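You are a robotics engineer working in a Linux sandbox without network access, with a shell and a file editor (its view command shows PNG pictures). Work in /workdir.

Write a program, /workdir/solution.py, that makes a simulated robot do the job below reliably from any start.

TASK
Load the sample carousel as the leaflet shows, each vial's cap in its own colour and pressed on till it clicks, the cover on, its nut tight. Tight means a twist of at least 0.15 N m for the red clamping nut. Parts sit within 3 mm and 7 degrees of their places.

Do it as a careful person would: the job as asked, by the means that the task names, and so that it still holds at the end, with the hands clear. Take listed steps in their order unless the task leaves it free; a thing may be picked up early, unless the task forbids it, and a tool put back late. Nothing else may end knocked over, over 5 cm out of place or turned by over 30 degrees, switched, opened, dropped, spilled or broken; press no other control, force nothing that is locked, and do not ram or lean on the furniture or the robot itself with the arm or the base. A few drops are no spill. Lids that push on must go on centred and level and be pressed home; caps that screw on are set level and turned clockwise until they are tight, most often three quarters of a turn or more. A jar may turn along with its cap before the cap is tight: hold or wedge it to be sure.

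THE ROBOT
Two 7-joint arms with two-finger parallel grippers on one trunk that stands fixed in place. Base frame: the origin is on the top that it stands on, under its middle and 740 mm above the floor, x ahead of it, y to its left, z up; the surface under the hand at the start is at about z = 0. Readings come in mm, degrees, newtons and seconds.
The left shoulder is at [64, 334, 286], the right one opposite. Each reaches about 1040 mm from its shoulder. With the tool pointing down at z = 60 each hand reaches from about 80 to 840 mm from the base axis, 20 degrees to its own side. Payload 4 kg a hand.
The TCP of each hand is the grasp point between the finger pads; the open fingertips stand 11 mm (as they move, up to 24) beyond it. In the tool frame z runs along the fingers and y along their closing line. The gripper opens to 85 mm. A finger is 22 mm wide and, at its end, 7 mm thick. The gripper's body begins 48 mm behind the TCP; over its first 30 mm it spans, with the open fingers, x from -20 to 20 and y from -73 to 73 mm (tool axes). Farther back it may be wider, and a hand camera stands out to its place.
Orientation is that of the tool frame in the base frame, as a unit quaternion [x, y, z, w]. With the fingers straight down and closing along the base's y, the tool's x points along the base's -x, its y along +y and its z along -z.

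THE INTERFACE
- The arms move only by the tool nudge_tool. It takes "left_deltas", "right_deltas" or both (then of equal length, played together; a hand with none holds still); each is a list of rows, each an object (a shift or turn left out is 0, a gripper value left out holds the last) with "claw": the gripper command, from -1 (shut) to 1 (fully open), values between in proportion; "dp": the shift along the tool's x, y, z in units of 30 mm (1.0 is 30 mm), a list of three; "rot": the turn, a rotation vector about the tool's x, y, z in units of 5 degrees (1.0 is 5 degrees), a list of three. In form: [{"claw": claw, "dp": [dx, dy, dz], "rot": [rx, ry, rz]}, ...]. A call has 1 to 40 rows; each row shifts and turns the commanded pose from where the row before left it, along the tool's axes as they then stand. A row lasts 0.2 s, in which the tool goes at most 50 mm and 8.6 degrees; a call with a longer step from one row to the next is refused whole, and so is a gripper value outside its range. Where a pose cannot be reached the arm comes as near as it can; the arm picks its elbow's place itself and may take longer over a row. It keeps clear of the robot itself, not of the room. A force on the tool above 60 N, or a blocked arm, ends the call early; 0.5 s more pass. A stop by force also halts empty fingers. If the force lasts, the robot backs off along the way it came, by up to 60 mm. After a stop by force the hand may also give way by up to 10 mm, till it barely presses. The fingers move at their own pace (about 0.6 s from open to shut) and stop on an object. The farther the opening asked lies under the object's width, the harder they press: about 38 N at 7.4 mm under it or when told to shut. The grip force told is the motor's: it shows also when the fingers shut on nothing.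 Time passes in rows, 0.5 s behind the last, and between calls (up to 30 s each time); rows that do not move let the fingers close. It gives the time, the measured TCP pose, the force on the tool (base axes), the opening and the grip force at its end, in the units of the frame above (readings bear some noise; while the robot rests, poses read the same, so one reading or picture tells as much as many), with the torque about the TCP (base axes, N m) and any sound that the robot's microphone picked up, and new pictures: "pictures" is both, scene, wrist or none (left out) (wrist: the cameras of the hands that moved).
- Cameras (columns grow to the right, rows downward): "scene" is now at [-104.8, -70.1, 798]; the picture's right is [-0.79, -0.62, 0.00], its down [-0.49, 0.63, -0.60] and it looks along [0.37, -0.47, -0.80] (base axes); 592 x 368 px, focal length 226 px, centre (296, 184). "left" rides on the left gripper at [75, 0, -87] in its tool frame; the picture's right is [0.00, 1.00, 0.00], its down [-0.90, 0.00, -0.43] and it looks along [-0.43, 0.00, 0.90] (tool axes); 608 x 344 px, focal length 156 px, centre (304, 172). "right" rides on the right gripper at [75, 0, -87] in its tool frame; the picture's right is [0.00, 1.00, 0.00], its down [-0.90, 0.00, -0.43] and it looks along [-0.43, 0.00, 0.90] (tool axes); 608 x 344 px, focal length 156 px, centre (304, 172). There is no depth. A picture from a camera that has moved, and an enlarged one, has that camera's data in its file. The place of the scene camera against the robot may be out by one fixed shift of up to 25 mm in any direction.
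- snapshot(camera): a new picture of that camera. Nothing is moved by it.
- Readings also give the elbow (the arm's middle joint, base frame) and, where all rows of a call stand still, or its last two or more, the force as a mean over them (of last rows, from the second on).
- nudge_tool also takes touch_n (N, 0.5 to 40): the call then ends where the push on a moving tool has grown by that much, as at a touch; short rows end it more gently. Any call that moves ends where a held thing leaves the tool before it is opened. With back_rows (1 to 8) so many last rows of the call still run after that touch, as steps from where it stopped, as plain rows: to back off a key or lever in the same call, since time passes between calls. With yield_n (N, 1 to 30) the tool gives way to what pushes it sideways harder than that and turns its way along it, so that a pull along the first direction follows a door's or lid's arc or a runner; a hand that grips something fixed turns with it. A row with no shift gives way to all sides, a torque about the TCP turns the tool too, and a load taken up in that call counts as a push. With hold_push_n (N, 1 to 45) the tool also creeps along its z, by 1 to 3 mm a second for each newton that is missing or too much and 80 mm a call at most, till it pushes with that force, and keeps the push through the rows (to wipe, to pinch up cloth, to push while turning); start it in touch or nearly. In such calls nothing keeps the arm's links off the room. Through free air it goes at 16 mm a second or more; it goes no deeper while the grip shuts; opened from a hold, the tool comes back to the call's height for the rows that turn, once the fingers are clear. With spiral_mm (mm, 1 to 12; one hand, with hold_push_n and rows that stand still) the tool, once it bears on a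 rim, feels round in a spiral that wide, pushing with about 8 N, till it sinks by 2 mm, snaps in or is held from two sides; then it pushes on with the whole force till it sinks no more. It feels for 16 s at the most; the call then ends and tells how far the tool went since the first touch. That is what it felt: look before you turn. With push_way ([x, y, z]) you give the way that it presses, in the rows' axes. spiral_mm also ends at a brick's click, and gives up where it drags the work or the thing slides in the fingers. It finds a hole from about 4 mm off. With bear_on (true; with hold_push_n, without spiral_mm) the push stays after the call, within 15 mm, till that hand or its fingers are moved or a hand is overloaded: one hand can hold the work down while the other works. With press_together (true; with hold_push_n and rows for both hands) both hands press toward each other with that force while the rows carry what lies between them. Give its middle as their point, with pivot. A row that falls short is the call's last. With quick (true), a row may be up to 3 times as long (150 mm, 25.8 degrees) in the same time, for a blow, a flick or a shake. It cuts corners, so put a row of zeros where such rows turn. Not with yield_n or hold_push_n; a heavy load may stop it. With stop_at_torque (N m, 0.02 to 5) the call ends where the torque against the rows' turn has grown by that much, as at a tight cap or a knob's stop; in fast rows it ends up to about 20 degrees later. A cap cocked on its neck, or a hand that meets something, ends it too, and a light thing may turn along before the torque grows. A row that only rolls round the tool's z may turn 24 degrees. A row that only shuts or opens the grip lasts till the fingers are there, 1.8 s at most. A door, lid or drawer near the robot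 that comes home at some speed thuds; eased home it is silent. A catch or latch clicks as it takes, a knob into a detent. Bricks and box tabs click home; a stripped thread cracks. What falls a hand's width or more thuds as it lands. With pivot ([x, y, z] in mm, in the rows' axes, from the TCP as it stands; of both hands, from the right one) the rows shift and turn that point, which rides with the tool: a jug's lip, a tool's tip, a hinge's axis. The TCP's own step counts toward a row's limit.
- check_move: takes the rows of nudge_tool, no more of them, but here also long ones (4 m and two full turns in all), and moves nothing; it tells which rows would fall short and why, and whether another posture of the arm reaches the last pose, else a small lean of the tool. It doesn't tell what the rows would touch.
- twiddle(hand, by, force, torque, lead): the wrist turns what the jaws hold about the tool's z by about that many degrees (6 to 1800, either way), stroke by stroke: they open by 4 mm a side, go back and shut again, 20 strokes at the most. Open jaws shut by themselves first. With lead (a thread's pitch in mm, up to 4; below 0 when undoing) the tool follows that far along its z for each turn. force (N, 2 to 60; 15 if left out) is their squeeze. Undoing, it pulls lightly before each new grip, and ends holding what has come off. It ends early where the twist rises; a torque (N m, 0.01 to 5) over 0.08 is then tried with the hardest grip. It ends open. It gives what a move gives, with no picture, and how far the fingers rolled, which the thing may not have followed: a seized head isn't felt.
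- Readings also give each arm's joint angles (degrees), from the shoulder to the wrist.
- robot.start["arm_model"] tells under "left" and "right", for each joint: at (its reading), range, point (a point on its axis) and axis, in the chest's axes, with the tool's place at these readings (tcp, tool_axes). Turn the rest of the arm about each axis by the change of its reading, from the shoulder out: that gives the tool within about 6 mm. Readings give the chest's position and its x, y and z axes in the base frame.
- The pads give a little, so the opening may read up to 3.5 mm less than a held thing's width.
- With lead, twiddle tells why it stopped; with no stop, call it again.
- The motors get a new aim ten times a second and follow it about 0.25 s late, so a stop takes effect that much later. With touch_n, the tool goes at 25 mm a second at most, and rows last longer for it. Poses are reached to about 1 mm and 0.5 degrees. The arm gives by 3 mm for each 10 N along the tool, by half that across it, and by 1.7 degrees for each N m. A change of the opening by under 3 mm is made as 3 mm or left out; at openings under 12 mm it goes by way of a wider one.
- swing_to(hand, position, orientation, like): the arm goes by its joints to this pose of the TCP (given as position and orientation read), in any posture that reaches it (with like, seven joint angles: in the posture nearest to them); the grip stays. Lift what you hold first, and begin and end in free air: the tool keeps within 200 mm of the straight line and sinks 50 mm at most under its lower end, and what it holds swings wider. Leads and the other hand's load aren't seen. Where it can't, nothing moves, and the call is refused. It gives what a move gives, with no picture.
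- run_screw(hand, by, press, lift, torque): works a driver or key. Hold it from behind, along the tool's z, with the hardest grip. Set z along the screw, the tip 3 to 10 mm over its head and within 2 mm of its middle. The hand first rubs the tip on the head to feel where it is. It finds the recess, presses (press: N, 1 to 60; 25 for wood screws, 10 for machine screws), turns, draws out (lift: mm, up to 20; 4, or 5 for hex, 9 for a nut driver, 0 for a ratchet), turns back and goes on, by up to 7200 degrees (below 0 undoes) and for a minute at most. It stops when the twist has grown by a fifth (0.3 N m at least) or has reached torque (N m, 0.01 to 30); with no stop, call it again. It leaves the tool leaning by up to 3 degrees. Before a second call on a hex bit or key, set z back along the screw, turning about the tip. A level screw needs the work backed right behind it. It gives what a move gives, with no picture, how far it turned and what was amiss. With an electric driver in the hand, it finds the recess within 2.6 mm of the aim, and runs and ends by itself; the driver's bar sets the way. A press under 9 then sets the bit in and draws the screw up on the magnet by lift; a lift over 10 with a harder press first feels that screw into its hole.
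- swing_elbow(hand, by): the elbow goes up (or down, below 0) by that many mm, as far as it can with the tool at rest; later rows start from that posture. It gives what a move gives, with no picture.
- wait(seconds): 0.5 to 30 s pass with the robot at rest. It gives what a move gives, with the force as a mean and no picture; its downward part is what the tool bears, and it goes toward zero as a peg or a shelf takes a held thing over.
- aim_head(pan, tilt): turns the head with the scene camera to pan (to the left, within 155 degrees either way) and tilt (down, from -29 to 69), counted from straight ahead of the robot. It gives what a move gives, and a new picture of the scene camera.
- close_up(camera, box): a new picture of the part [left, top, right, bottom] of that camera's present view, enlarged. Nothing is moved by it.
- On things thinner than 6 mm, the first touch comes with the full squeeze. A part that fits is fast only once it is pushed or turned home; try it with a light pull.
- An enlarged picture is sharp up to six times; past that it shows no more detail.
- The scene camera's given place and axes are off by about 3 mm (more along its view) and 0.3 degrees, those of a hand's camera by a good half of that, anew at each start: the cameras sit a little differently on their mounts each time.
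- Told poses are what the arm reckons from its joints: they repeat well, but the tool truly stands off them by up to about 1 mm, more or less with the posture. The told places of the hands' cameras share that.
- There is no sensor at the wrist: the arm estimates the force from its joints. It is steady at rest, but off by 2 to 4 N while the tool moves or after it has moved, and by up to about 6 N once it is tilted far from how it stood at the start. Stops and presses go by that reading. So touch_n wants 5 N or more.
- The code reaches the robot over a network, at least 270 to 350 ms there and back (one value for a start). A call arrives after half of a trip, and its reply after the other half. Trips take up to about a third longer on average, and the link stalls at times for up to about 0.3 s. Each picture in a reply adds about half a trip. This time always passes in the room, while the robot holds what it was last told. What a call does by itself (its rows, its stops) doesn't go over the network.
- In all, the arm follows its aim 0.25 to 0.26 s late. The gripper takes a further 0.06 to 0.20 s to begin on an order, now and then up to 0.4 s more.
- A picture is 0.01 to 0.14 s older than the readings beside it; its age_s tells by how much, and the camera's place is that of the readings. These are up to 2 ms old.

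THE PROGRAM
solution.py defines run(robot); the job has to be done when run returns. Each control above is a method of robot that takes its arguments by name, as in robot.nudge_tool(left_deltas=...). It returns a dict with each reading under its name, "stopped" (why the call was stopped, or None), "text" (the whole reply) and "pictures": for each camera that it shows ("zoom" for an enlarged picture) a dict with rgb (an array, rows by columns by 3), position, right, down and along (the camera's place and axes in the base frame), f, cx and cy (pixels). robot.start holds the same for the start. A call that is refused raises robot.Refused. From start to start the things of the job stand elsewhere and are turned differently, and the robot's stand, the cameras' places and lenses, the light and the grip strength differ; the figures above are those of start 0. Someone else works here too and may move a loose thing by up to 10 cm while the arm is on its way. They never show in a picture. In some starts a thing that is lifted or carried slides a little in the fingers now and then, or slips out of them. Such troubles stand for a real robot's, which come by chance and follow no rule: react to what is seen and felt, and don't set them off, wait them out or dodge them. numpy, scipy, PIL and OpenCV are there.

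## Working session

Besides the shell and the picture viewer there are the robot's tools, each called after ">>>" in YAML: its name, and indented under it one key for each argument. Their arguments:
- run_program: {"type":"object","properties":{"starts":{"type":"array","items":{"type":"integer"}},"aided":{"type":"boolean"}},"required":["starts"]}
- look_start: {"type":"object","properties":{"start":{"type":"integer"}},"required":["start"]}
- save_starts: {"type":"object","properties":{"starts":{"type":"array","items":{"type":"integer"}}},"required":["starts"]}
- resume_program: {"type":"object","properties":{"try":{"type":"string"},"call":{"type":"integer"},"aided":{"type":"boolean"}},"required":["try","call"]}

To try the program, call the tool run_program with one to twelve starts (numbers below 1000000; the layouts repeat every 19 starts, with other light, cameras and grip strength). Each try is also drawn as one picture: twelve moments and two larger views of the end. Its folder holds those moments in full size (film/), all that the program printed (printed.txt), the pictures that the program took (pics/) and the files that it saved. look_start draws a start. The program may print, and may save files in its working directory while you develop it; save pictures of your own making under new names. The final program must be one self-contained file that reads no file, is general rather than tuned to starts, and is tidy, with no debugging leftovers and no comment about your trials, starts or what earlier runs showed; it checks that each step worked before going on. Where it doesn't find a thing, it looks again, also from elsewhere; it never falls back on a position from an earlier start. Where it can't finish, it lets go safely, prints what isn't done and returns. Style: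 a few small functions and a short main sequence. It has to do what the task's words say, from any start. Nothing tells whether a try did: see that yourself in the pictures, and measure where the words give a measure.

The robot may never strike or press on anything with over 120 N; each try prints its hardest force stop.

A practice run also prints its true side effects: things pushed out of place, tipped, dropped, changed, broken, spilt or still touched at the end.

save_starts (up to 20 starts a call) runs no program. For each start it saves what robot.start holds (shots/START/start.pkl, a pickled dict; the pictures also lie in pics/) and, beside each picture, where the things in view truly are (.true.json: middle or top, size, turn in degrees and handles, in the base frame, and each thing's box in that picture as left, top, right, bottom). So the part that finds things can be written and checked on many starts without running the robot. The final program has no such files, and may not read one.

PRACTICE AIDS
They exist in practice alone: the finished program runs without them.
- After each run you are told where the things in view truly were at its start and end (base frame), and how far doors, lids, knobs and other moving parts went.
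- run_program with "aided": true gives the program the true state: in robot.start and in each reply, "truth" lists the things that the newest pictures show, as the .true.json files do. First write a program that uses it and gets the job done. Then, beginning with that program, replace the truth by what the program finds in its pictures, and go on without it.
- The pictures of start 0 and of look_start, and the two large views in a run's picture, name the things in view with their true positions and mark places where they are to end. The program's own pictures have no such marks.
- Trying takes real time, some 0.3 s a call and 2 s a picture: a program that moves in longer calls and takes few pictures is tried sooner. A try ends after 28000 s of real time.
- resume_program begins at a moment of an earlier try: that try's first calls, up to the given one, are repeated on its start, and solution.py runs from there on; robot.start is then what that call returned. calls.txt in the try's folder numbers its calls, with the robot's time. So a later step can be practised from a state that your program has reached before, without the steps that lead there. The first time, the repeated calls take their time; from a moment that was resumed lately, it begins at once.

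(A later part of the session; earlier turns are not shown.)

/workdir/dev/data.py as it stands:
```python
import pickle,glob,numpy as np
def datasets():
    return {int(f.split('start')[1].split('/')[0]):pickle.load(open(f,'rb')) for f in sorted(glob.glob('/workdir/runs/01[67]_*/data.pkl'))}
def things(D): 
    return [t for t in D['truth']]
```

View /workdir/pics/m.png

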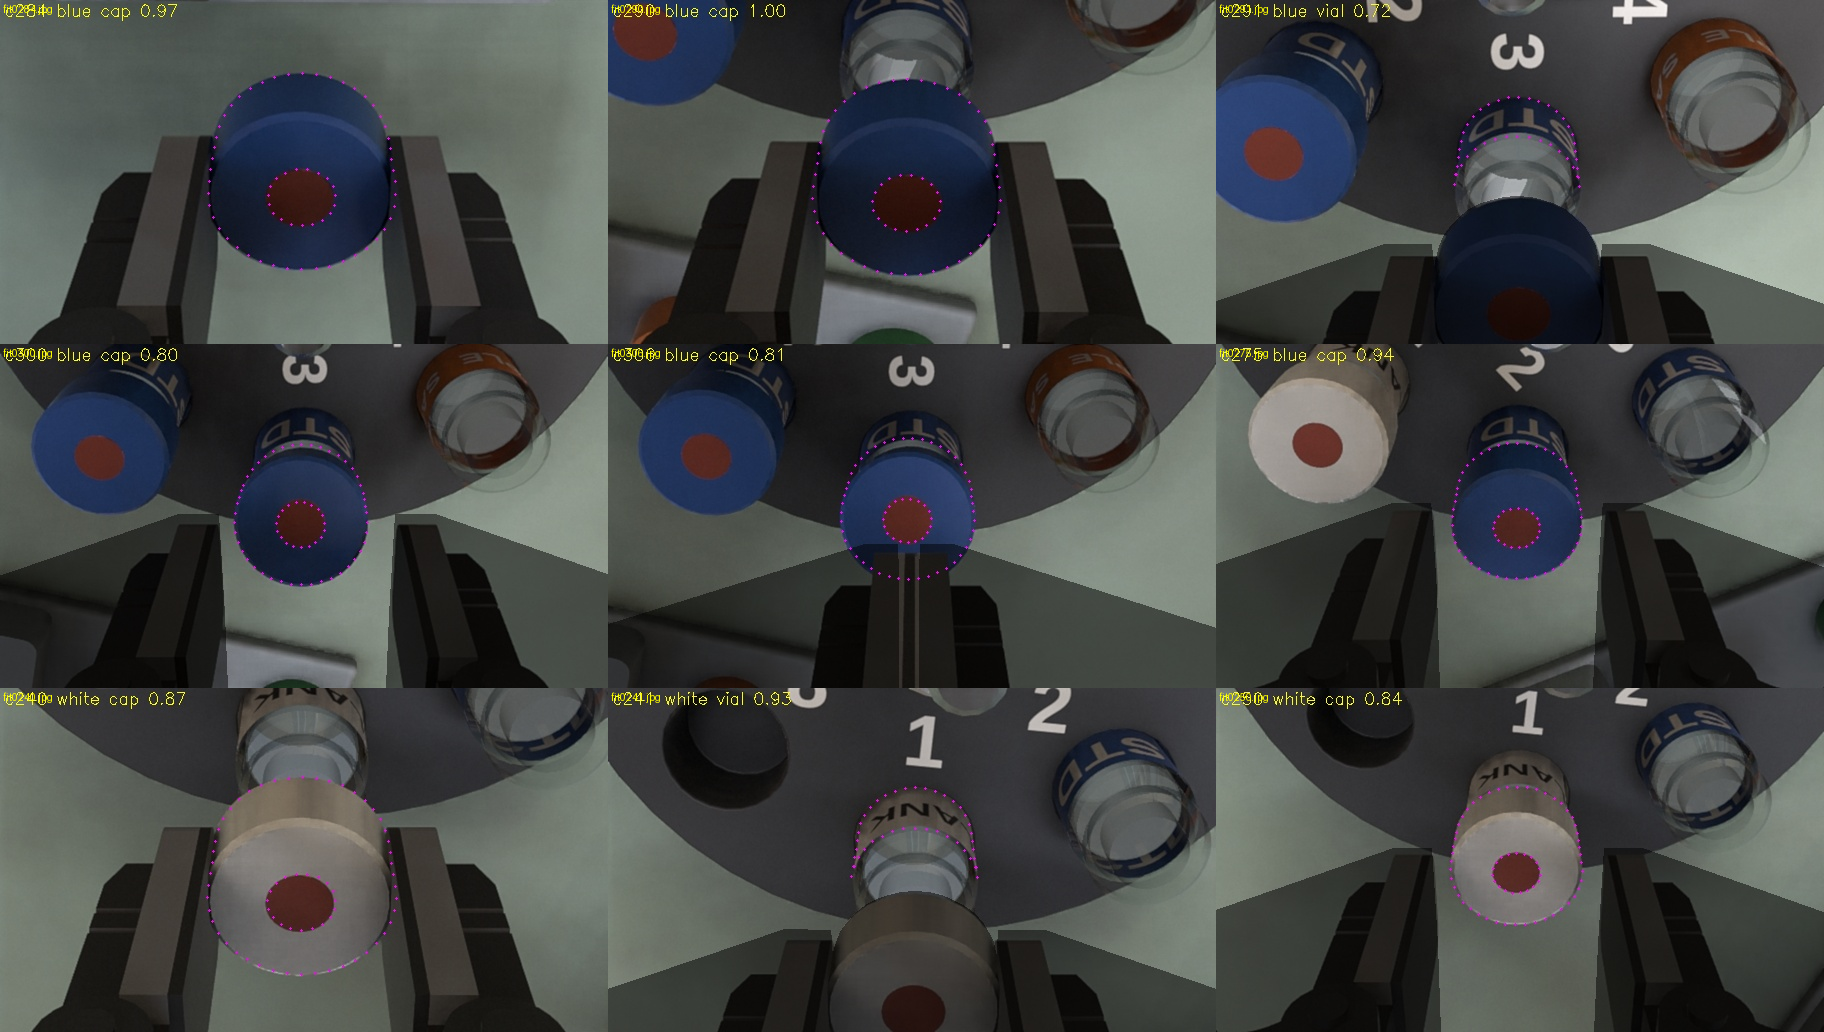

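```bash
cd /workdir && for s in 7 18; do echo == $s; grep -E "lower|press|in place .*cap|TROUBLE|set down|in hand .*cap|hover .*cap" runs/021_start$s/log.txt | sed 's/stopped in row \([0-9]*\).*tool got/stop\1/' | cut -c1-150; done
```

```text
== 7
154s c72 lower stop10 (0.2 0.0 0.8) [-0.70 0.00 1.20] None
186s c95 lower stop10 (0.3 0.3 -0.7) [-0.10 0.40 0.40] None
220s c118 lower stop10 (0.8 -0.2 -1.0) [-0.70 1.60 1.50] None
254s c141 lower stop10 (0.3 0.5 -1.2) [0.80 0.30 0.80] None
286s c164 lower stop9 (-0.2 1.0 -0.8) [0.10 0.60 1.90] None
319s c187 lower stop10 (0.4 -0.1 -0.3) [-0.80 0.10 -0.20] None
350s c210 lower stop10 (-0.3 0.1 -0.2) [-0.30 0.00 0.10] None
363s c218 hover white cap (374.1 -484.9 12.0) 0.00 0.98 (-0.3 -0.0 0.0)
369s c222 in hand white cap 0.90 (0.5 0.0 23.9) (0.5 0.0 -0.7) -0.94 free (0.7 0.4 -1.1)
376s c228 in hand white cap 0.80 (0.5 0.0 23.9) (-0.1 0.0 0.0) -1.85 free (-0.1 0.0 0.0)
382s c233 lower None (-0.1 -0.5 -5.2) [-2.10 -0.40 1.60] None
385s c234 press None snap 30.48 [-3.80 4.00 18.70]
390s c238 in place white cap 0.96 (0.2 0.1 0.8) 1.58
398s c243 hover blue cap (374.1 -596.9 6.0) 0.00 0.98 (-0.0 0.5 0.0)
405s c247 in hand blue cap 0.92 (0.2 -0.0 20.8) (0.1 -0.0 -0.4) -0.41 free (0.2 -0.0 -0.5)
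415s c253 in hand blue cap 0.94 (-0.1 -0.0 21.2) (-0.3 -0.0 0.3) -0.68 free (-0.4 -0.3 0.4)
421s c258 lower stop5 (0.7 -0.8 0.0) [0.90 0.80 1.30] None
423s c259 press None None 29.75 [-5.30 0.10 16.30]
428s c263 in place blue cap 0.42 (0.3 -1.2 1.0) 3.24
435s c267 press again None snap (0.7 -0.6 -32.5) [-11.60 5.00 34.10]
437s c269 in place blue cap 0.24 (-0.2 0.3 1.4) 0.87
450s c274 hover blue cap (343.3 -453.9 12.0) 0.00 0.92 (-0.5 -0.1 0.0)
456s c278 in hand blue cap 0.88 (-4.7 0.0 22.0) (0.5 0.0 -0.5) 0.28 free (0.7 0.0 -0.7)
467s c284 in hand blue cap 0.77 (-5.6 -0.0 22.0) (-0.9 -0.0 -0.0) -0.26 free (-0.9 -0.3 -0.0)
471s c287 lower None (-0.0 0.1 -5.6) [0.30 -1.80 2.00] None
474s c288 press None snap 25.56 [-4.20 1.30 17.10]
478s c292 in place blue cap 0.92 (0.5 -0.1 0.1) 0.84
486s c297 hover orange cap (342.5 -516.0 12.0) 0.00 0.93 (0.1 -0.2 0.0)
493s c301 in hand orange cap 0.88 (1.2 0.0 22.3) (0.7 0.0 -0.1) -0.92 free (0.8 0.3 -0.2)
503s c307 in hand orange cap 0.86 (0.9 0.0 22.2) (-0.4 0.0 -0.1) -1.62 free (-0.3 0.0 -0.1)
509s c312 lower None (-0.5 -0.5 -5.6) [-0.70 1.30 1.10] None
512s c313 press None snap 29.11 [-1.80 4.70 19.10]
516s c317 in place orange cap 0.92 (0.3 -0.3 -0.3) 1.61
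530s c322 hover green cap (251.9 -443.7 9.3) 22.91 1.00 (0.3 -0.1 0.0)
537s c326 in hand green cap 0.75 (5.0 0.0 19.6) (0.2 0.0 -1.0) -27.82 free (0.8 0.3 -2.1)
537s c326 TROUBLE there is no free spot for the green cap
== 18
206s c92 lower stop9 (-0.1 -0.1 0.3) [0.00 -1.90 3.40] None
238s c115 lower stop10 (-0.1 -1.0 -0.8) [-1.40 1.30 2.80] None
274s c138 lower stop9 (0.3 -0.2 -0.7) [-0.70 -0.50 1.40] None
309s c161 lower stop10 (0.2 -0.3 -0.3) [-1.30 0.30 1.40] None
341s c184 lower stop10 (0.2 0.1 -1.3) [2.10 0.00 3.40] None
371s c207 lower stop5 (0.1 0.5 14.7) [0.10 1.20 2.00] None
381s c215 lower stop10 (0.3 0.5 -0.5) [-0.70 -0.90 1.60] None
411s c238 lower stop10 (0.1 -0.1 -0.7) [-1.20 0.70 1.50] None
422s c246 hover white cap (279.8 -428.3 6.0) 0.00 0.97 (0.4 0.0 0.0)
429s c250 in hand white cap 0.97 (-0.2 0.0 20.5) (-0.2 0.0 -0.2) -5.90 free (-0.2 0.0 -0.2)
438s c256 in hand white cap 0.90 (-0.1 -0.0 19.9) (0.1 -0.0 -0.6) -5.58 free (0.3 -0.1 -0.8)
444s c261 lower stop5 (-0.1 0.5 -5.5) [1.50 1.10 3.40] None
447s c262 press None snap 44.76 [-2.50 2.90 25.80]
452s c266 in place white cap 0.96 (0.9 -0.0 1.2) 0.66
461s c271 hover blue cap (246.4 -480.7 6.0) 0.00 1.00 (0.8 0.1 0.0)
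468s c275 in hand blue cap 0.89 (0.3 -0.0 21.3) (0.1 -0.0 0.3) -6.17 free (-0.0 -0.2 0.4)
477s c281 in hand blue cap 0.90 (-0.2 -0.0 20.8) (-0.6 -0.0 -0.5) -5.75 free (-0.5 -0.1 -0.7)
484s c286 lower None (-0.1 -0.4 -5.9) [-0.10 -1.30 2.40] None
486s c287 press None snap 42.84 [-5.70 4.90 24.40]
491s c291 in place blue cap 0.93 (0.6 0.2 -0.0) 0.48
502s c296 hover blue cap (280.0 -523.8 12.0) 0.00 0.95 (0.3 -0.1 0.0)
509s c300 in hand blue cap 0.95 (0.2 -0.0 21.1) (-0.2 -0.0 -0.1) 0.02 free (-0.2 -0.2 -0.2)
520s c306 in hand blue cap 0.86 (0.0 -0.0 21.1) (-0.2 -0.0 0.1) -0.06 free (-0.2 -0.1 0.1)
526s c311 lower None (-0.3 -0.6 -6.2) [0.60 0.50 1.20] None
529s c312 press None snap 44.17 [-5.50 2.30 26.30]
534s c316 in place blue cap 0.88 (0.5 0.2 0.4) 0.90
543s c321 hover orange cap (311.2 -492.8 12.0) 0.00 0.88 (0.3 0.2 0.0)
549s c325 in hand orange cap 0.86 (1.2 -0.0 21.1) (0.4 -0.0 -0.3) -0.37 free (0.5 -0.2 -0.4)
560s c331 in hand orange cap 0.91 (1.1 -0.0 21.1) (-0.1 -0.0 -0.1) -1.36 free (-0.1 -0.3 -0.1)
566s c336 lower None (-0.0 -0.2 -5.5) [-0.60 -0.10 2.40] None
569s c337 press None snap 44.69 [-7.30 5.90 26.20]
574s c341 in place orange cap 0.87 (0.2 -0.4 -0.6) 1.89
589s c346 hover green cap (422.3 -418.9 6.0) 0.00 0.74 (-0.1 0.3 -0.0)
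596s c350 in hand green cap 0.96 (5.4 -0.0 21.0) (0.5 -0.0 -0.4) -0.50 free (0.6 -0.3 -0.6)
604s c356 in hand green cap 0.94 (5.3 -0.0 20.6) (-0.1 -0.0 -0.5) -0.89 free (0.0 -0.0 -0.7)
610s c361 lower None (-0.4 -0.5 -5.3) [1.10 0.20 2.50] None
613s c362 press None snap 44.76 [-6.20 3.60 27.60]
617s c366 in place green cap 0.95 (0.3 0.0 0.5) 0.91
628s c371 hover orange cap (404.8 -586.1 12.0) 0.00 0.81 (-0.3 0.2 0.0)
636s c375 in hand orange cap 0.90 (0.0 -0.0 21.8) (0.7 -0.0 0.1) -0.40 free (0.7 -0.0 0.1)
645s c381 in hand orange cap 0.94 (-0.3 -0.0 21.5) (-0.3 -0.0 -0.3) -1.11 free (-0.3 -0.0 -0.4)
651s c386 lower stop5 (0.6 -0.5 -0.8) [-0.10 0.30 1.40] None
654s c387 press None snap 43.27 [-4.20 2.80 25.70]
659s c391 in place orange cap 0.97 (0.1 -0.3 0.5) 1.53
670s c396 hover orange cap (302.1 -586.1 9.8) 22.16 0.99 (0.7 0.6 0.0)
676s c400 in hand orange cap 0.91 (0.1 -0.0 21.6) (-0.5 -0.0 -1.4) -15.44 free (0.0 -0.2 -2.3)
676s c400 TROUBLE there is no free spot for the orange cap
```

```bash
cd /workdir && ls runs | tr '\n' ' '; for r in runs/013* runs/014* runs/015*; do echo == $r; head -c 2600 $r/printed.txt; done
```

```text
002_start5 003_start0 004_start0 005_start0 005_start1 005_start2 005_start3 005_start4 005_start5 005_start6 005_start7 005_start8 005_start9 006_start10 006_start11 006_start12 006_start13 006_start14 006_start15 006_start16 006_start17 006_start18 007_start15 008_start0 009_start0 010_start0 011_start0 012_start0 013_start0 014_start0 015_start0 016_start19 017_start22 017_start24 017_start25 017_start26 017_start29 017_start30 017_start32 017_start34 017_start35 017_start37 018_start10 018_start13 018_start18 018_start3 019_start10 019_start13 019_start37 020_start38 020_start43 020_start44 020_start45 020_start48 020_start49 020_start51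 020_start53 021_start0 021_start18 021_start7 == runs/013_start0
== runs/014_start0
Traceback (most recent call last):
  File "solution.py", line 63, in run
    tr(['sample carousel','carousel cover'])
    ~~^^^^^^^^^^^^^^^^^^^^^^^^^^^^^^^^^^^^^^
  File "solution.py", line 55, in tr
    r=robot.snapshot(camera='right'); log('  TRUE',[(t['centre'],t['tilt'],t['yaw']) for t in r['truth'] if t['name'] in name])
                                                                                              ~^^^^^^^^^
KeyError: 'truth'
== runs/015_start0
```

```bash
cd /workdir && for r in runs/012* runs/013* runs/015*; do echo == $r; cut -c1-170 $r/log.txt | head -42; done
```

```text
== runs/012_start0
  T {'left_mean force': [-0.06, 0.31, -0.19], 'right_mean force': [0.42, 0.0, -0.85], 'fingers rolled': 720.0, 'strokes': 5} [0.5, -0.1, -0.6] [0.07, 0.1, 0.02] [ 500.8 -
, tilt: [-51.8, 53.0]
fingers rolled: 720.0
strokes: 5
  TRUE [([503.0, -626.0, 50.0], 0, 149.0)]
  T {'left_mean force': [0.03, 0.33, -0.19], 'right_mean force': [0.43, -1.4, -1.41], 'fingers rolled': 610.0, 'strokes': 6} [0.4, -1.3, -1.5] [0.07, 0.18, 0.07] [ 499.9 
, tilt: [-51.8, 53.0]
fingers rolled: 610.0
strokes: 6
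  TRUE [([503.0, -629.0, 50.0], 0, 134.0)]
== runs/013_start0
go [ 499.6 -632.3  130. ] -> [ 498.8 -632.8  129.3] err 0.2 deg None [0.0, -0.4, -0.5] [-18.9, 41.2, 26.6, 84.1, -19.3, 59.0, -58.0]
free {'right_mean force': [0.04, 1.27, -0.19]} [-0.1, 1.3, -0.1] [-0.22, 0.02, -0.03] [ 498.7 -632.5  129.7] 46.4 None -60.4
free {'right_mean force': [0.28, 0.34, -0.37]} [0.3, 0.5, -0.4] [-0.06, 0.13, 0.06] [ 498.7 -632.6  129.8] 46.4 None -62.9
free {'right_mean force': [0.94, -0.16, 0.01]} [0.9, -0.2, 0.0] [-0.13, 0.32, 0.03] [ 499.5 -632.   129.7] 46.4 None -65.5
freeback {'right_mean force': [0.64, -0.59, -0.99]} [0.5, -0.5, -1.1] [-0.04, 0.14, 0.0] [ 499.5 -632.   129.8] 46.4 None -63.4
freeback {'right_mean force': [0.56, 0.83, -0.75]} [0.7, 0.9, -0.7] [-0.31, 0.31, 0.03] [ 498.8 -632.4  129.6] 46.4 None -60.6
freeback {'right_mean force': [0.46, -0.89, 0.21]} [0.4, -0.9, 0.4] [0.11, 0.22, -0.11] [ 499.  -632.2  130.1] 46.4 None -58.0
go [ 499.6 -632.3  113. ] -> [ 500.1 -632.5  113.1] err 0.2 deg None [0.8, -0.3, 0.3] [-19.3, 42.7, 26.0, 84.6, -20.0, 57.4, -57.4]
grip {'right_mean force': [0.35, -0.16, 0.3]} [0.4, -0.2, 0.2] [-0.08, 0.22, 0.05] [ 499.7 -632.6  113.1] 31.6 None -57.4
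push {'right_mean force': [-4.85, 3.59, 17.13]} [-5.2, 3.7, 18.8] [0.05, 0.39, 0.01] [ 499.7 -632.6  113.1] 31.6 None -57.3
0 {'right_mean force': [-4.25, 3.8, 19.81]} [-4.3, 3.8, 19.3] [0.21, 0.43, 0.07] [ 499.6 -632.6  113. ] 31.6 None -60.5
1 {'right_mean force': [-6.67, 4.89, 19.64]} [-7.1, 5.1, 20.3] [0.09, 0.14, 0.14] [ 499.6 -632.6  112.9] 31.6 None -64.0
2 {'right_mean force': [-5.29, 4.91, 19.72]} [-5.4, 5.1, 19.4] [-0.14, 0.32, 0.08] [ 499.6 -632.6  112.8] 31.6 None -67.5
3 {'right_mean force': [-6.03, 5.72, 19.7]} [-6.0, 5.8, 19.6] [0.0, 0.01, 0.11] [ 499.6 -632.6  112.7] 31.6 None -70.6
  TRUE [([503.0, -629.0, 50.0], 0, 134.0), ([499.0, -632.0, 69.0], 0, -126.0)]
4 {'right_mean force': [-5.04, 4.16, 20.47]} [-5.0, 4.1, 20.2] [0.01, 0.25, 0.1] [ 499.4 -633.   112.5] 31.6 None -73.9
5 {'right_mean force': [-4.62, 3.97, 19.67]} [-5.1, 4.4, 21.0] [0.1, 0.3, 0.1] [ 499.5 -632.9  112.4] 31.6 None -77.4
6 {'right_mean force': [-4.33, 3.22, 19.83]} [-4.5, 3.6, 19.8] [0.22, 0.39, 0.03] [ 499.4 -632.9  112.4] 31.6 None -80.4
7 {'right_mean force': [-4.85, 5.18, 18.95]} [-4.5, 4.9, 18.0] [-0.19, 0.25, 0.03] [ 499.5 -632.7  111.5] 31.6 None -84.2
  TRUE [([503.0, -629.0, 50.0], 0, 134.0), ([499.0, -632.0, 69.0], 0, -126.0)]
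8 {'right_mean force': [-4.42, 4.66, 19.81]} [-4.4, 4.8, 20.1] [0.04, 0.32, 0.07] [ 499.5 -632.7  111.3] 31.6 None -87.4
9 {'right_mean force': [-4.99, 4.13, 20.03]} [-5.3, 4.1, 20.9] [0.15, 0.22, 0.19] [ 499.5 -632.7  111.1] 31.6 None -90.8
10 {'right_mean force': [-5.24, 4.73, 19.92]} [-5.3, 4.8, 20.5] [0.15, 0.31, 0.02] [ 499.5 -632.7  111. ] 31.6 None -93.9
11 {'right_mean force': [-3.95, 4.13, 20.78]} [-4.0, 4.1, 21.0] [0.17, 0.46, 0.02] [ 499.6 -632.6  110.9] 31.6 None -97.5
  TRUE [([503.0, -629.0, 50.0], 0, 134.0), ([499.0, -632.0, 69.0], 0, -126.0)]
12 {'right_mean force': [-5.34, 4.75, 19.33]} [-5.4, 4.7, 19.6] [0.0, 0.18, 0.16] [ 499.6 -632.6  110.8] 31.6 None -100.9
13 {'right_mean force': [-4.85, 3.78, 20.01]} [-4.6, 3.6, 19.8] [0.16, 0.31, 0.09] [ 499.6 -632.6  110.7] 31.6 None -104.1
14 {'right_mean force': [-4.42, 4.8, 19.35]} [-4.2, 4.7, 18.7] [0.03, 0.21, 0.2] [ 499.7 -632.6  110.6] 31.6 None -107.4
15 {'right_mean force': [-5.68, 3.48, 20.01]} [-5.7, 3.5, 19.6] [0.41, 0.04, 0.07] [ 499.7 -632.5  110.5] 31.6 None -111.1
  TRUE [([503.0, -629.0, 50.0], 0, 134.0), ([499.0, -632.0, 69.0], 0, -126.0)]
16 {'right_mean force': [-4.56, 4.08, 20.04]} [-4.6, 4.2, 19.8] [0.25, 0.38, 0.01] [ 499.8 -632.6  110.4] 31.6 None -114.4
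17 {'right_mean force': [-5.42, 3.9, 19.87]} [-5.3, 4.0, 20.0] [0.22, 0.21, 0.08] [ 499.8 -632.7  110.3] 31.6 None -118.1
18 {'right_mean force': [-6.05, 3.66, 19.48]} [-6.0, 3.5, 18.9] [0.22, -0.04, 0.08] [ 499.9 -632.7  110.1] 31.6 None -121.5
19 {'right_mean force': [-4.98, 3.27, 19.61]} [-5.4, 3.5, 20.6] [0.1, 0.16, -0.05] [ 500.  -632.7  109.9] 31.6 None -124.9
  TRUE [([504.0, -629.0, 50.0], 0, 134.0), ([499.0, -632.0, 69.0], 0, -126.0)]
20 {'right_mean force': [-4.05, 4.03, 19.94]} [-4.0, 4.0, 20.2] [0.18, 0.45, 0.19] [ 500.1 -632.8  109.8] 31.6 None -128.3
21 {'right_mean force': [-6.23, 4.38, 19.73]} [-6.1, 4.3, 19.3] [0.02, 0.21, 0.16] [ 500.1 -632.7  109.7] 31.6 None -131.4
22 {'right_mean force': [-5.51, 4.84, 20.23]} [-5.7, 5.0, 21.1] [0.11, 0.05, 0.13] [ 500.1 -632.7  109.6] 31.6 None -134.8
23 {'right_mean force': [-5.37, 4.38, 19.96]} [-5.5, 4.3, 20.8] [0.22, 0.14, 0.23] [ 500.2 -632.8  109.5] 31.6 None -138.5
  TRUE [([504.0, -629.0, 50.0], 0, 134.0), ([499.0, -632.0, 69.0], 0, -127.0)]
== runs/015_start0
go [ 499.8 -632.5  120. ] -> [ 499.7 -632.8  119.9] err 0.1 deg None [0.9, 0.5, -0.9] [-63.1, 54.2, -57.6, 82.3, 47.7, 69.6, -4.0]
go [ 499.8 -632.5  114. ] -> [ 499.9 -631.7  114.5] err 0.2 deg None [0.5, 0.4, 0.1] [-63.0, 54.6, -57.2, 82.7, 47.9, 68.9, -4.3]
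go [ 499.8 -632.5  114. ] -> [ 500.4 -632.3  113.1] err 0.2 deg None [0.4, 0.5, -0.3] [-62.9, 54.7, -57.1, 82.6, 48.0, 68.9, -4.3]
grip {'right_mean force': [0.39, 0.32, -0.12]} [-0.14, -0.04, 0.16] [ 500.4 -632.6  113.3] 31.6 -4.3
0 {'right_mean force': [-5.01, 0.14, 12.66]} [0.19, 0.24, 0.52] [ 500.3 -633.   113.1] 31.6 -20.8
1 {'right_mean force': [-1.49, -0.59, 10.85]} [-0.2, 0.06, 0.19] [ 501.2 -634.4  110.9] 31.6 -37.9
2 {'right_mean force': [-3.11, -2.35, 11.19]} [0.2, 0.14, 0.35] [ 500.4 -634.9  109.2] 31.6 -54.7
3 {'right_mean force': [-3.81, -0.77, 12.43]} [0.01, 0.23, 0.43] [ 499.7 -634.1  109.2] 31.6 -71.3
4 {'right_mean force': [-4.64, 0.52, 12.79]} [-0.01, 0.29, 0.33] [ 499.1 -634.4  108.6] 31.6 -87.5
5 {'right_mean force': [-6.33, 0.46, 12.5]} [-0.11, 0.43, 0.27] [ 497.8 -634.6  109.1] 31.2 -104.1
  TRUE [([505.0, -627.0, 50.0], 0, 130.0), ([501.0, -630.0, 69.0], 0, -131.0)]
go [ 499.8 -632.5  120. ] -> [ 499.6 -631.7  120. ] err 0.1 deg None [-0.1, -1.0, -0.7] [-67.6, 63.9, -75.4, 82.6, 62.5, 80.5, -12.6]
go [ 499.8 -632.5  114. ] -> [ 500.2 -631.7  113.8] err 0.1 deg None [0.6, -0.6, 1.1] [-67.5, 64.3, -74.9, 82.7, 62.7, 80.0, -12.7]
go [ 499.8 -632.5  114. ] -> [ 499.8 -633.4  114.9] err 0.3 deg None [0.7, 0.2, -0.1] [-67.5, 64.3, -74.9, 82.4, 62.6, 80.2, -12.3]
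grip {'right_mean force': [0.98, 2.49, 1.32]} [0.0, 0.17, 0.03] [ 500.5 -630.4  115.6] 31.6 -12.2
0 {'right_mean force': [-0.25, 2.33, 10.29]} [0.13, 0.18, 0.26] [ 501.1 -631.7  113.3] 31.6 -30.4
1 {'right_mean force': [-0.7, 2.55, 10.75]} [0.08, 0.12, 0.58] [ 501.8 -632.   110.7] 31.6 -48.2
2 {'right_mean force': [-1.4, 3.07, 11.22]} [0.22, 0.03, 0.4] [ 501.3 -631.2  109.2] 31.2 -66.0
3 {'right_mean force': [-1.22, 3.43, 11.88]} [-0.06, -0.08, 0.48] [ 501.8 -631.6  109.2] 31.6 -83.4
4 {'right_mean force': [1.27, 1.92, 9.98]} [-0.01, 0.26, 0.38] [ 502.3 -632.2  108.4] 32.0 -100.9
5 {'right_mean force': [-0.06, -1.03, 12.64]} [0.19, 0.49, 0.52] [ 500.9 -635.2  109. ] 31.6 -117.3
  TRUE [([507.0, -631.0, 50.0], 0, 120.0), ([502.0, -633.0, 69.0], 0, -141.0)]
go [ 499.8 -632.5  120. ] -> [ 500.2 -632.   120.7] err 0.3 deg None [0.2, -0.6, -1.3] [-67.0, 62.2, -72.6, 82.2, 60.1, 78.7, -11.2]
go [ 499.8 -632.5  114. ] -> [ 499.1 -632.6  113.4] err 0.4 deg None [0.6, -0.1, 0.8] [-67.1, 62.7, -72.2, 82.6, 60.4, 78.2, -10.9]
go [ 499.8 -632.5  114. ] -> [ 500.8 -632.6  114. ] err 0.4 deg None [-0.1, 0.0, 0.1] [-66.8, 62.7, -72.0, 82.2, 60.3, 78.3, -11.3]
grip {'right_mean force': [-0.36, -0.26, -0.08]} [-0.04, 0.04, -0.16] [ 500.9 -633.4  115. ] 31.6 -11.0
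0 {'right_mean force': [-1.1, -0.61, 11.16]} [0.09, 0.1, 0.28] [ 501.8 -632.9  112.8] 31.6 -29.5
1 {'right_mean force': [-0.63, -0.36, 11.62]} [-0.03, 0.04, 0.49] [ 501.6 -632.8  110. ] 31.6 -46.6
2 {'right_mean force': [-3.73, 4.26, 11.63]} [-0.13, -0.27, 0.29] [ 501.  -631.6  109.4] 31.2 -64.2
3 {'right_mean force': [-2.13, 2.51, 11.2]} [0.03, -0.09, 0.22] [ 502.3 -631.5  108.6] 31.6 -81.8
4 {'right_mean force': [-0.62, -0.31, 12.06]} [0.01, 0.09, 0.25] [ 502.4 -633.8  109. ] 31.2 -98.8
5 {'right_mean force': [-1.05, -1.0, 12.3]} [0.16, 0.29, 0.43] [ 501.  -634.9  108.5] 31.6 -115.3
  TRUE [([508.0, -631.0, 50.0], 0, 115.0), ([503.0, -632.0, 69.0], 0, -147.0)]
go [ 499.8 -632.5  120. ] -> [ 498.9 -632.5  119.8] err 0.2 deg None [-0.1, -0.6, -1.1] [-67.0, 61.2, -70.9, 82.6, 58.7, 77.2, -10.7]
go [ 499.8 -632.5  114. ] -> [ 500.7 -632.   114.2] err 0.1 deg None [0.0, -0.5, -0.1] [-66.8, 62.1, -71.3, 82.6, 59.7, 77.3, -11.2]
go [ 499.8 -632.5  114. ] -> [ 499.5 -632.6  113.9] err 0.5 deg None [-0.6, -0.1, -0.7] [-66.9, 62.3, -71.4, 82.3, 59.5, 77.7, -10.5]
grip {'right_mean force': [0.24, 0.05, -0.31]} [0.4, 0.26, -0.2] [ 499.6 -632.2  114. ] 32.0 -10.6
0 {'right_mean force': [-2.38, 4.79, 9.98]} [-0.22, 0.04, 0.42] [ 500.1 -631.7  111.8] 31.6 -28.3
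1 {'right_mean force': [-0.46, 3.1, 11.76]} [0.44, 0.09, 0.42] [ 500.6 -631.   109.2] 31.6 -46.0
2 {'right_mean force': [-0.18, 5.48, 11.44]} [0.27, -0.23, 0.3] [ 501.5 -629.8  109.3] 31.6 -63.5
3 {'right_mean force': [1.88, 5.78, 11.84]} [-0.08, -0.11, 0.22] [ 502.8 -630.7  109. ] 31.6 -81.1
4 {'right_mean force': [-0.28, -1.87, 11.85]} [-0.12, -0.06, 0.48] [ 500.8 -635.8  108.6] 31.2 -97.8
```

```bash
cd /workdir && grep -h gripped runs/021_start7/log.txt | head -3; grep -h gripped runs/021_start18/log.txt | head -3; cat dev/lib.py; cat dev/evalfind.py; grep -E "choose" runs/021_start7/log.txt | tail -4
```

```text
137s c59 gripped 21.60 25.00 (-0.2 -0.0 0.5)
168s c82 gripped 21.60 24.90 (-0.4 -0.8 -0.1)
201s c105 gripped 21.90 24.30 (-0.3 -0.5 -0.8)
190s c79 gripped 21.70 32.70 (-0.3 -0.6 -0.0)
221s c102 gripped 22.00 32.60 (-0.0 0.2 0.4)
255s c125 gripped 22.00 32.70 (-1.0 -0.2 0.6)
import sys,glob,json,pickle; sys.path.insert(0,'/workdir/dev')
exec(''.join(open(f).read() for f in sorted(glob.glob('/workdir/src/*.py'))))
from data import *
import tools
from tools import save
np.set_printoptions(suppress=True,precision=2,linewidth=170)
def mkview(p,cam):
    v=View(p,cam); v.rgb=p['rgb']; return v
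def bench_of(pics):
    out=[]
    for p in pics:
        s=View(p,Camera()).shades; m=(s[...,0]<-.02)&(s[...,1]<-.02)&(s[...,0]>-.3)&(s[...,1]>-.35)&(s[...,2]>4.3); out.append(s[m])
    return np.median(np.vstack(out),0)
def pix(v,P):
    s=apply(np.linalg.inv(v.pose),P); return v.f*s[...,:2]/s[...,2:]+v.centre
def show(v,things,k=1,img=None,col=(255,0,255)):
    im=cv2.resize(v.rgb,None,fx=k,fy=k,interpolation=cv2.INTER_CUBIC) if img is None else img
    for t in things:
        for l in t.kind.outline(apply(np.linalg.inv(t.pose),v.pose[:3,3])):
            for u,w in (pix(v,apply(t.pose,l))+.5)*k:
                if abs(u)<1e4 and abs(w)<1e4: cv2.circle(im,(int(u),int(w)),1 if k>1 else 0,col,-1)
    return im
def true_carousel(D):
    t=[t for t in D['truth'] if t['name']=='sample carousel'][0]; a=t['yaw']-90
    return Thing(CAROUSEL,None,pose(np.array([*t['centre'][:2],0])-5.9*toward(a))@spin(a))
def calibrated(D):
    cam=Camera(); cam.bench=bench_of(D['survey']); V=[mkview(p,cam) for p in D['car']]
    c=fit(true_carousel(D),V,LEVEL,5,True); return cam,fit(c,V,LEVEL,2,True)
exec(open('/workdir/dev/lib.py').read())
import time,warnings; warnings.simplefilter('ignore')
def load(s):
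    D=pickle.load(open(glob.glob(f'/workdir/runs/020_start{s}/data.pkl')[0],'rb')); cam=Camera(D['offset'],D['bench'])
    D['tr']=Thing(TRAY,None,D['tray']); D['V']=[(c,[mkview(p,cam) for p in ps]) for c,ps in D['looks']]; D['cam']=cam; return D
def ev(s):
    D=load(s); t0=time.time(); P=[]
    for c,V in D['V']: P+=find_parts(V,c,sockets(D['tr']),lambda p:D['ground'][tuple(((p[:2]-AREA[0,0,:2]+2)/4).astype(int))]<10 and np.linalg.norm((p-D['carousel'][:3,3])[:2])>75)
    P=distinct(P); out=''; used=set(); errs={'vial':[],'cap':[]}
    for t in D['truth']:
        if 'vial' not in t['name'] and 'cap' not in t['name']: continue
        n=t['name'].replace('snap ',''); m=[p for p in P if p.name==n and np.linalg.norm(p.middle-t['centre'])<15]
        if not m: out+=f'\n {s} MISS {n} {t["centre"]} {t["tilt"]}'; continue
        p=m[0]; used.add(id(p)); e=p.middle-t['centre']; dt=tilt(p.pose[:3,2])-t['tilt']; errs[p.kind.name].append([*e,dt,p.score])
        if np.linalg.norm(e)>2.3 or abs(dt)>5 or p.score<.6: out+=f'\n {s} off {n} {t["centre"]} tilt {t["tilt"]} {e.round(1)} {dt:.0f} {p.score:.2f}'
    for p in P:
        if id(p) not in used: out+=f'\n {s} FALSE {p.name} {p.middle.round()} {tilt(p.pose[:3,2]):.0f} {p.score:.2f}'
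    return out,errs,time.time()-t0,[(p.kind.name,p.kind.band,p.colour,p.pose,p.score) for p in P]
if __name__=='__main__':
    from multiprocessing import Pool
    S=[int(a) for a in sys.argv[1:]] or [38,43,44,45,48,49,51,53]; R=Pool(2).map(ev,S)
    L=''.join(r[0] for r in R).strip().split('\n'); print('\n'.join(L[:28])); print(len(L),'lines; time',np.mean([r[2] for r in R]).round())
    for k in ('vial','cap'):
        e=np.array(sum((r[1][k] for r in R),[])); print(k,len(e),'median',np.median(e,0),'mad*1.5',1.5*np.median(abs(e-np.median(e,0)),0))
    pickle.dump(dict(zip(S,[r[3] for r in R])),open('/tmp/found.pkl','wb'))

456s c279 choose 1.69 0.31 3 (589.8 -30.1 -205.5 0.2 0.1 0.0 300.0)
478s c293 choose 2.06 0.81 5 (337.2 -32.5 -252.5 0.0 -0.0 -0.0 210.0)
493s c302 choose 2.33 0.42 5 (592.0 -26.5 -205.2 0.5 -0.8 -0.0 30.0)
516s c318 choose 0.29 2.50 4 (219.7 -28.9 -256.3 -3.2 9.2 0.0 162.3)
```

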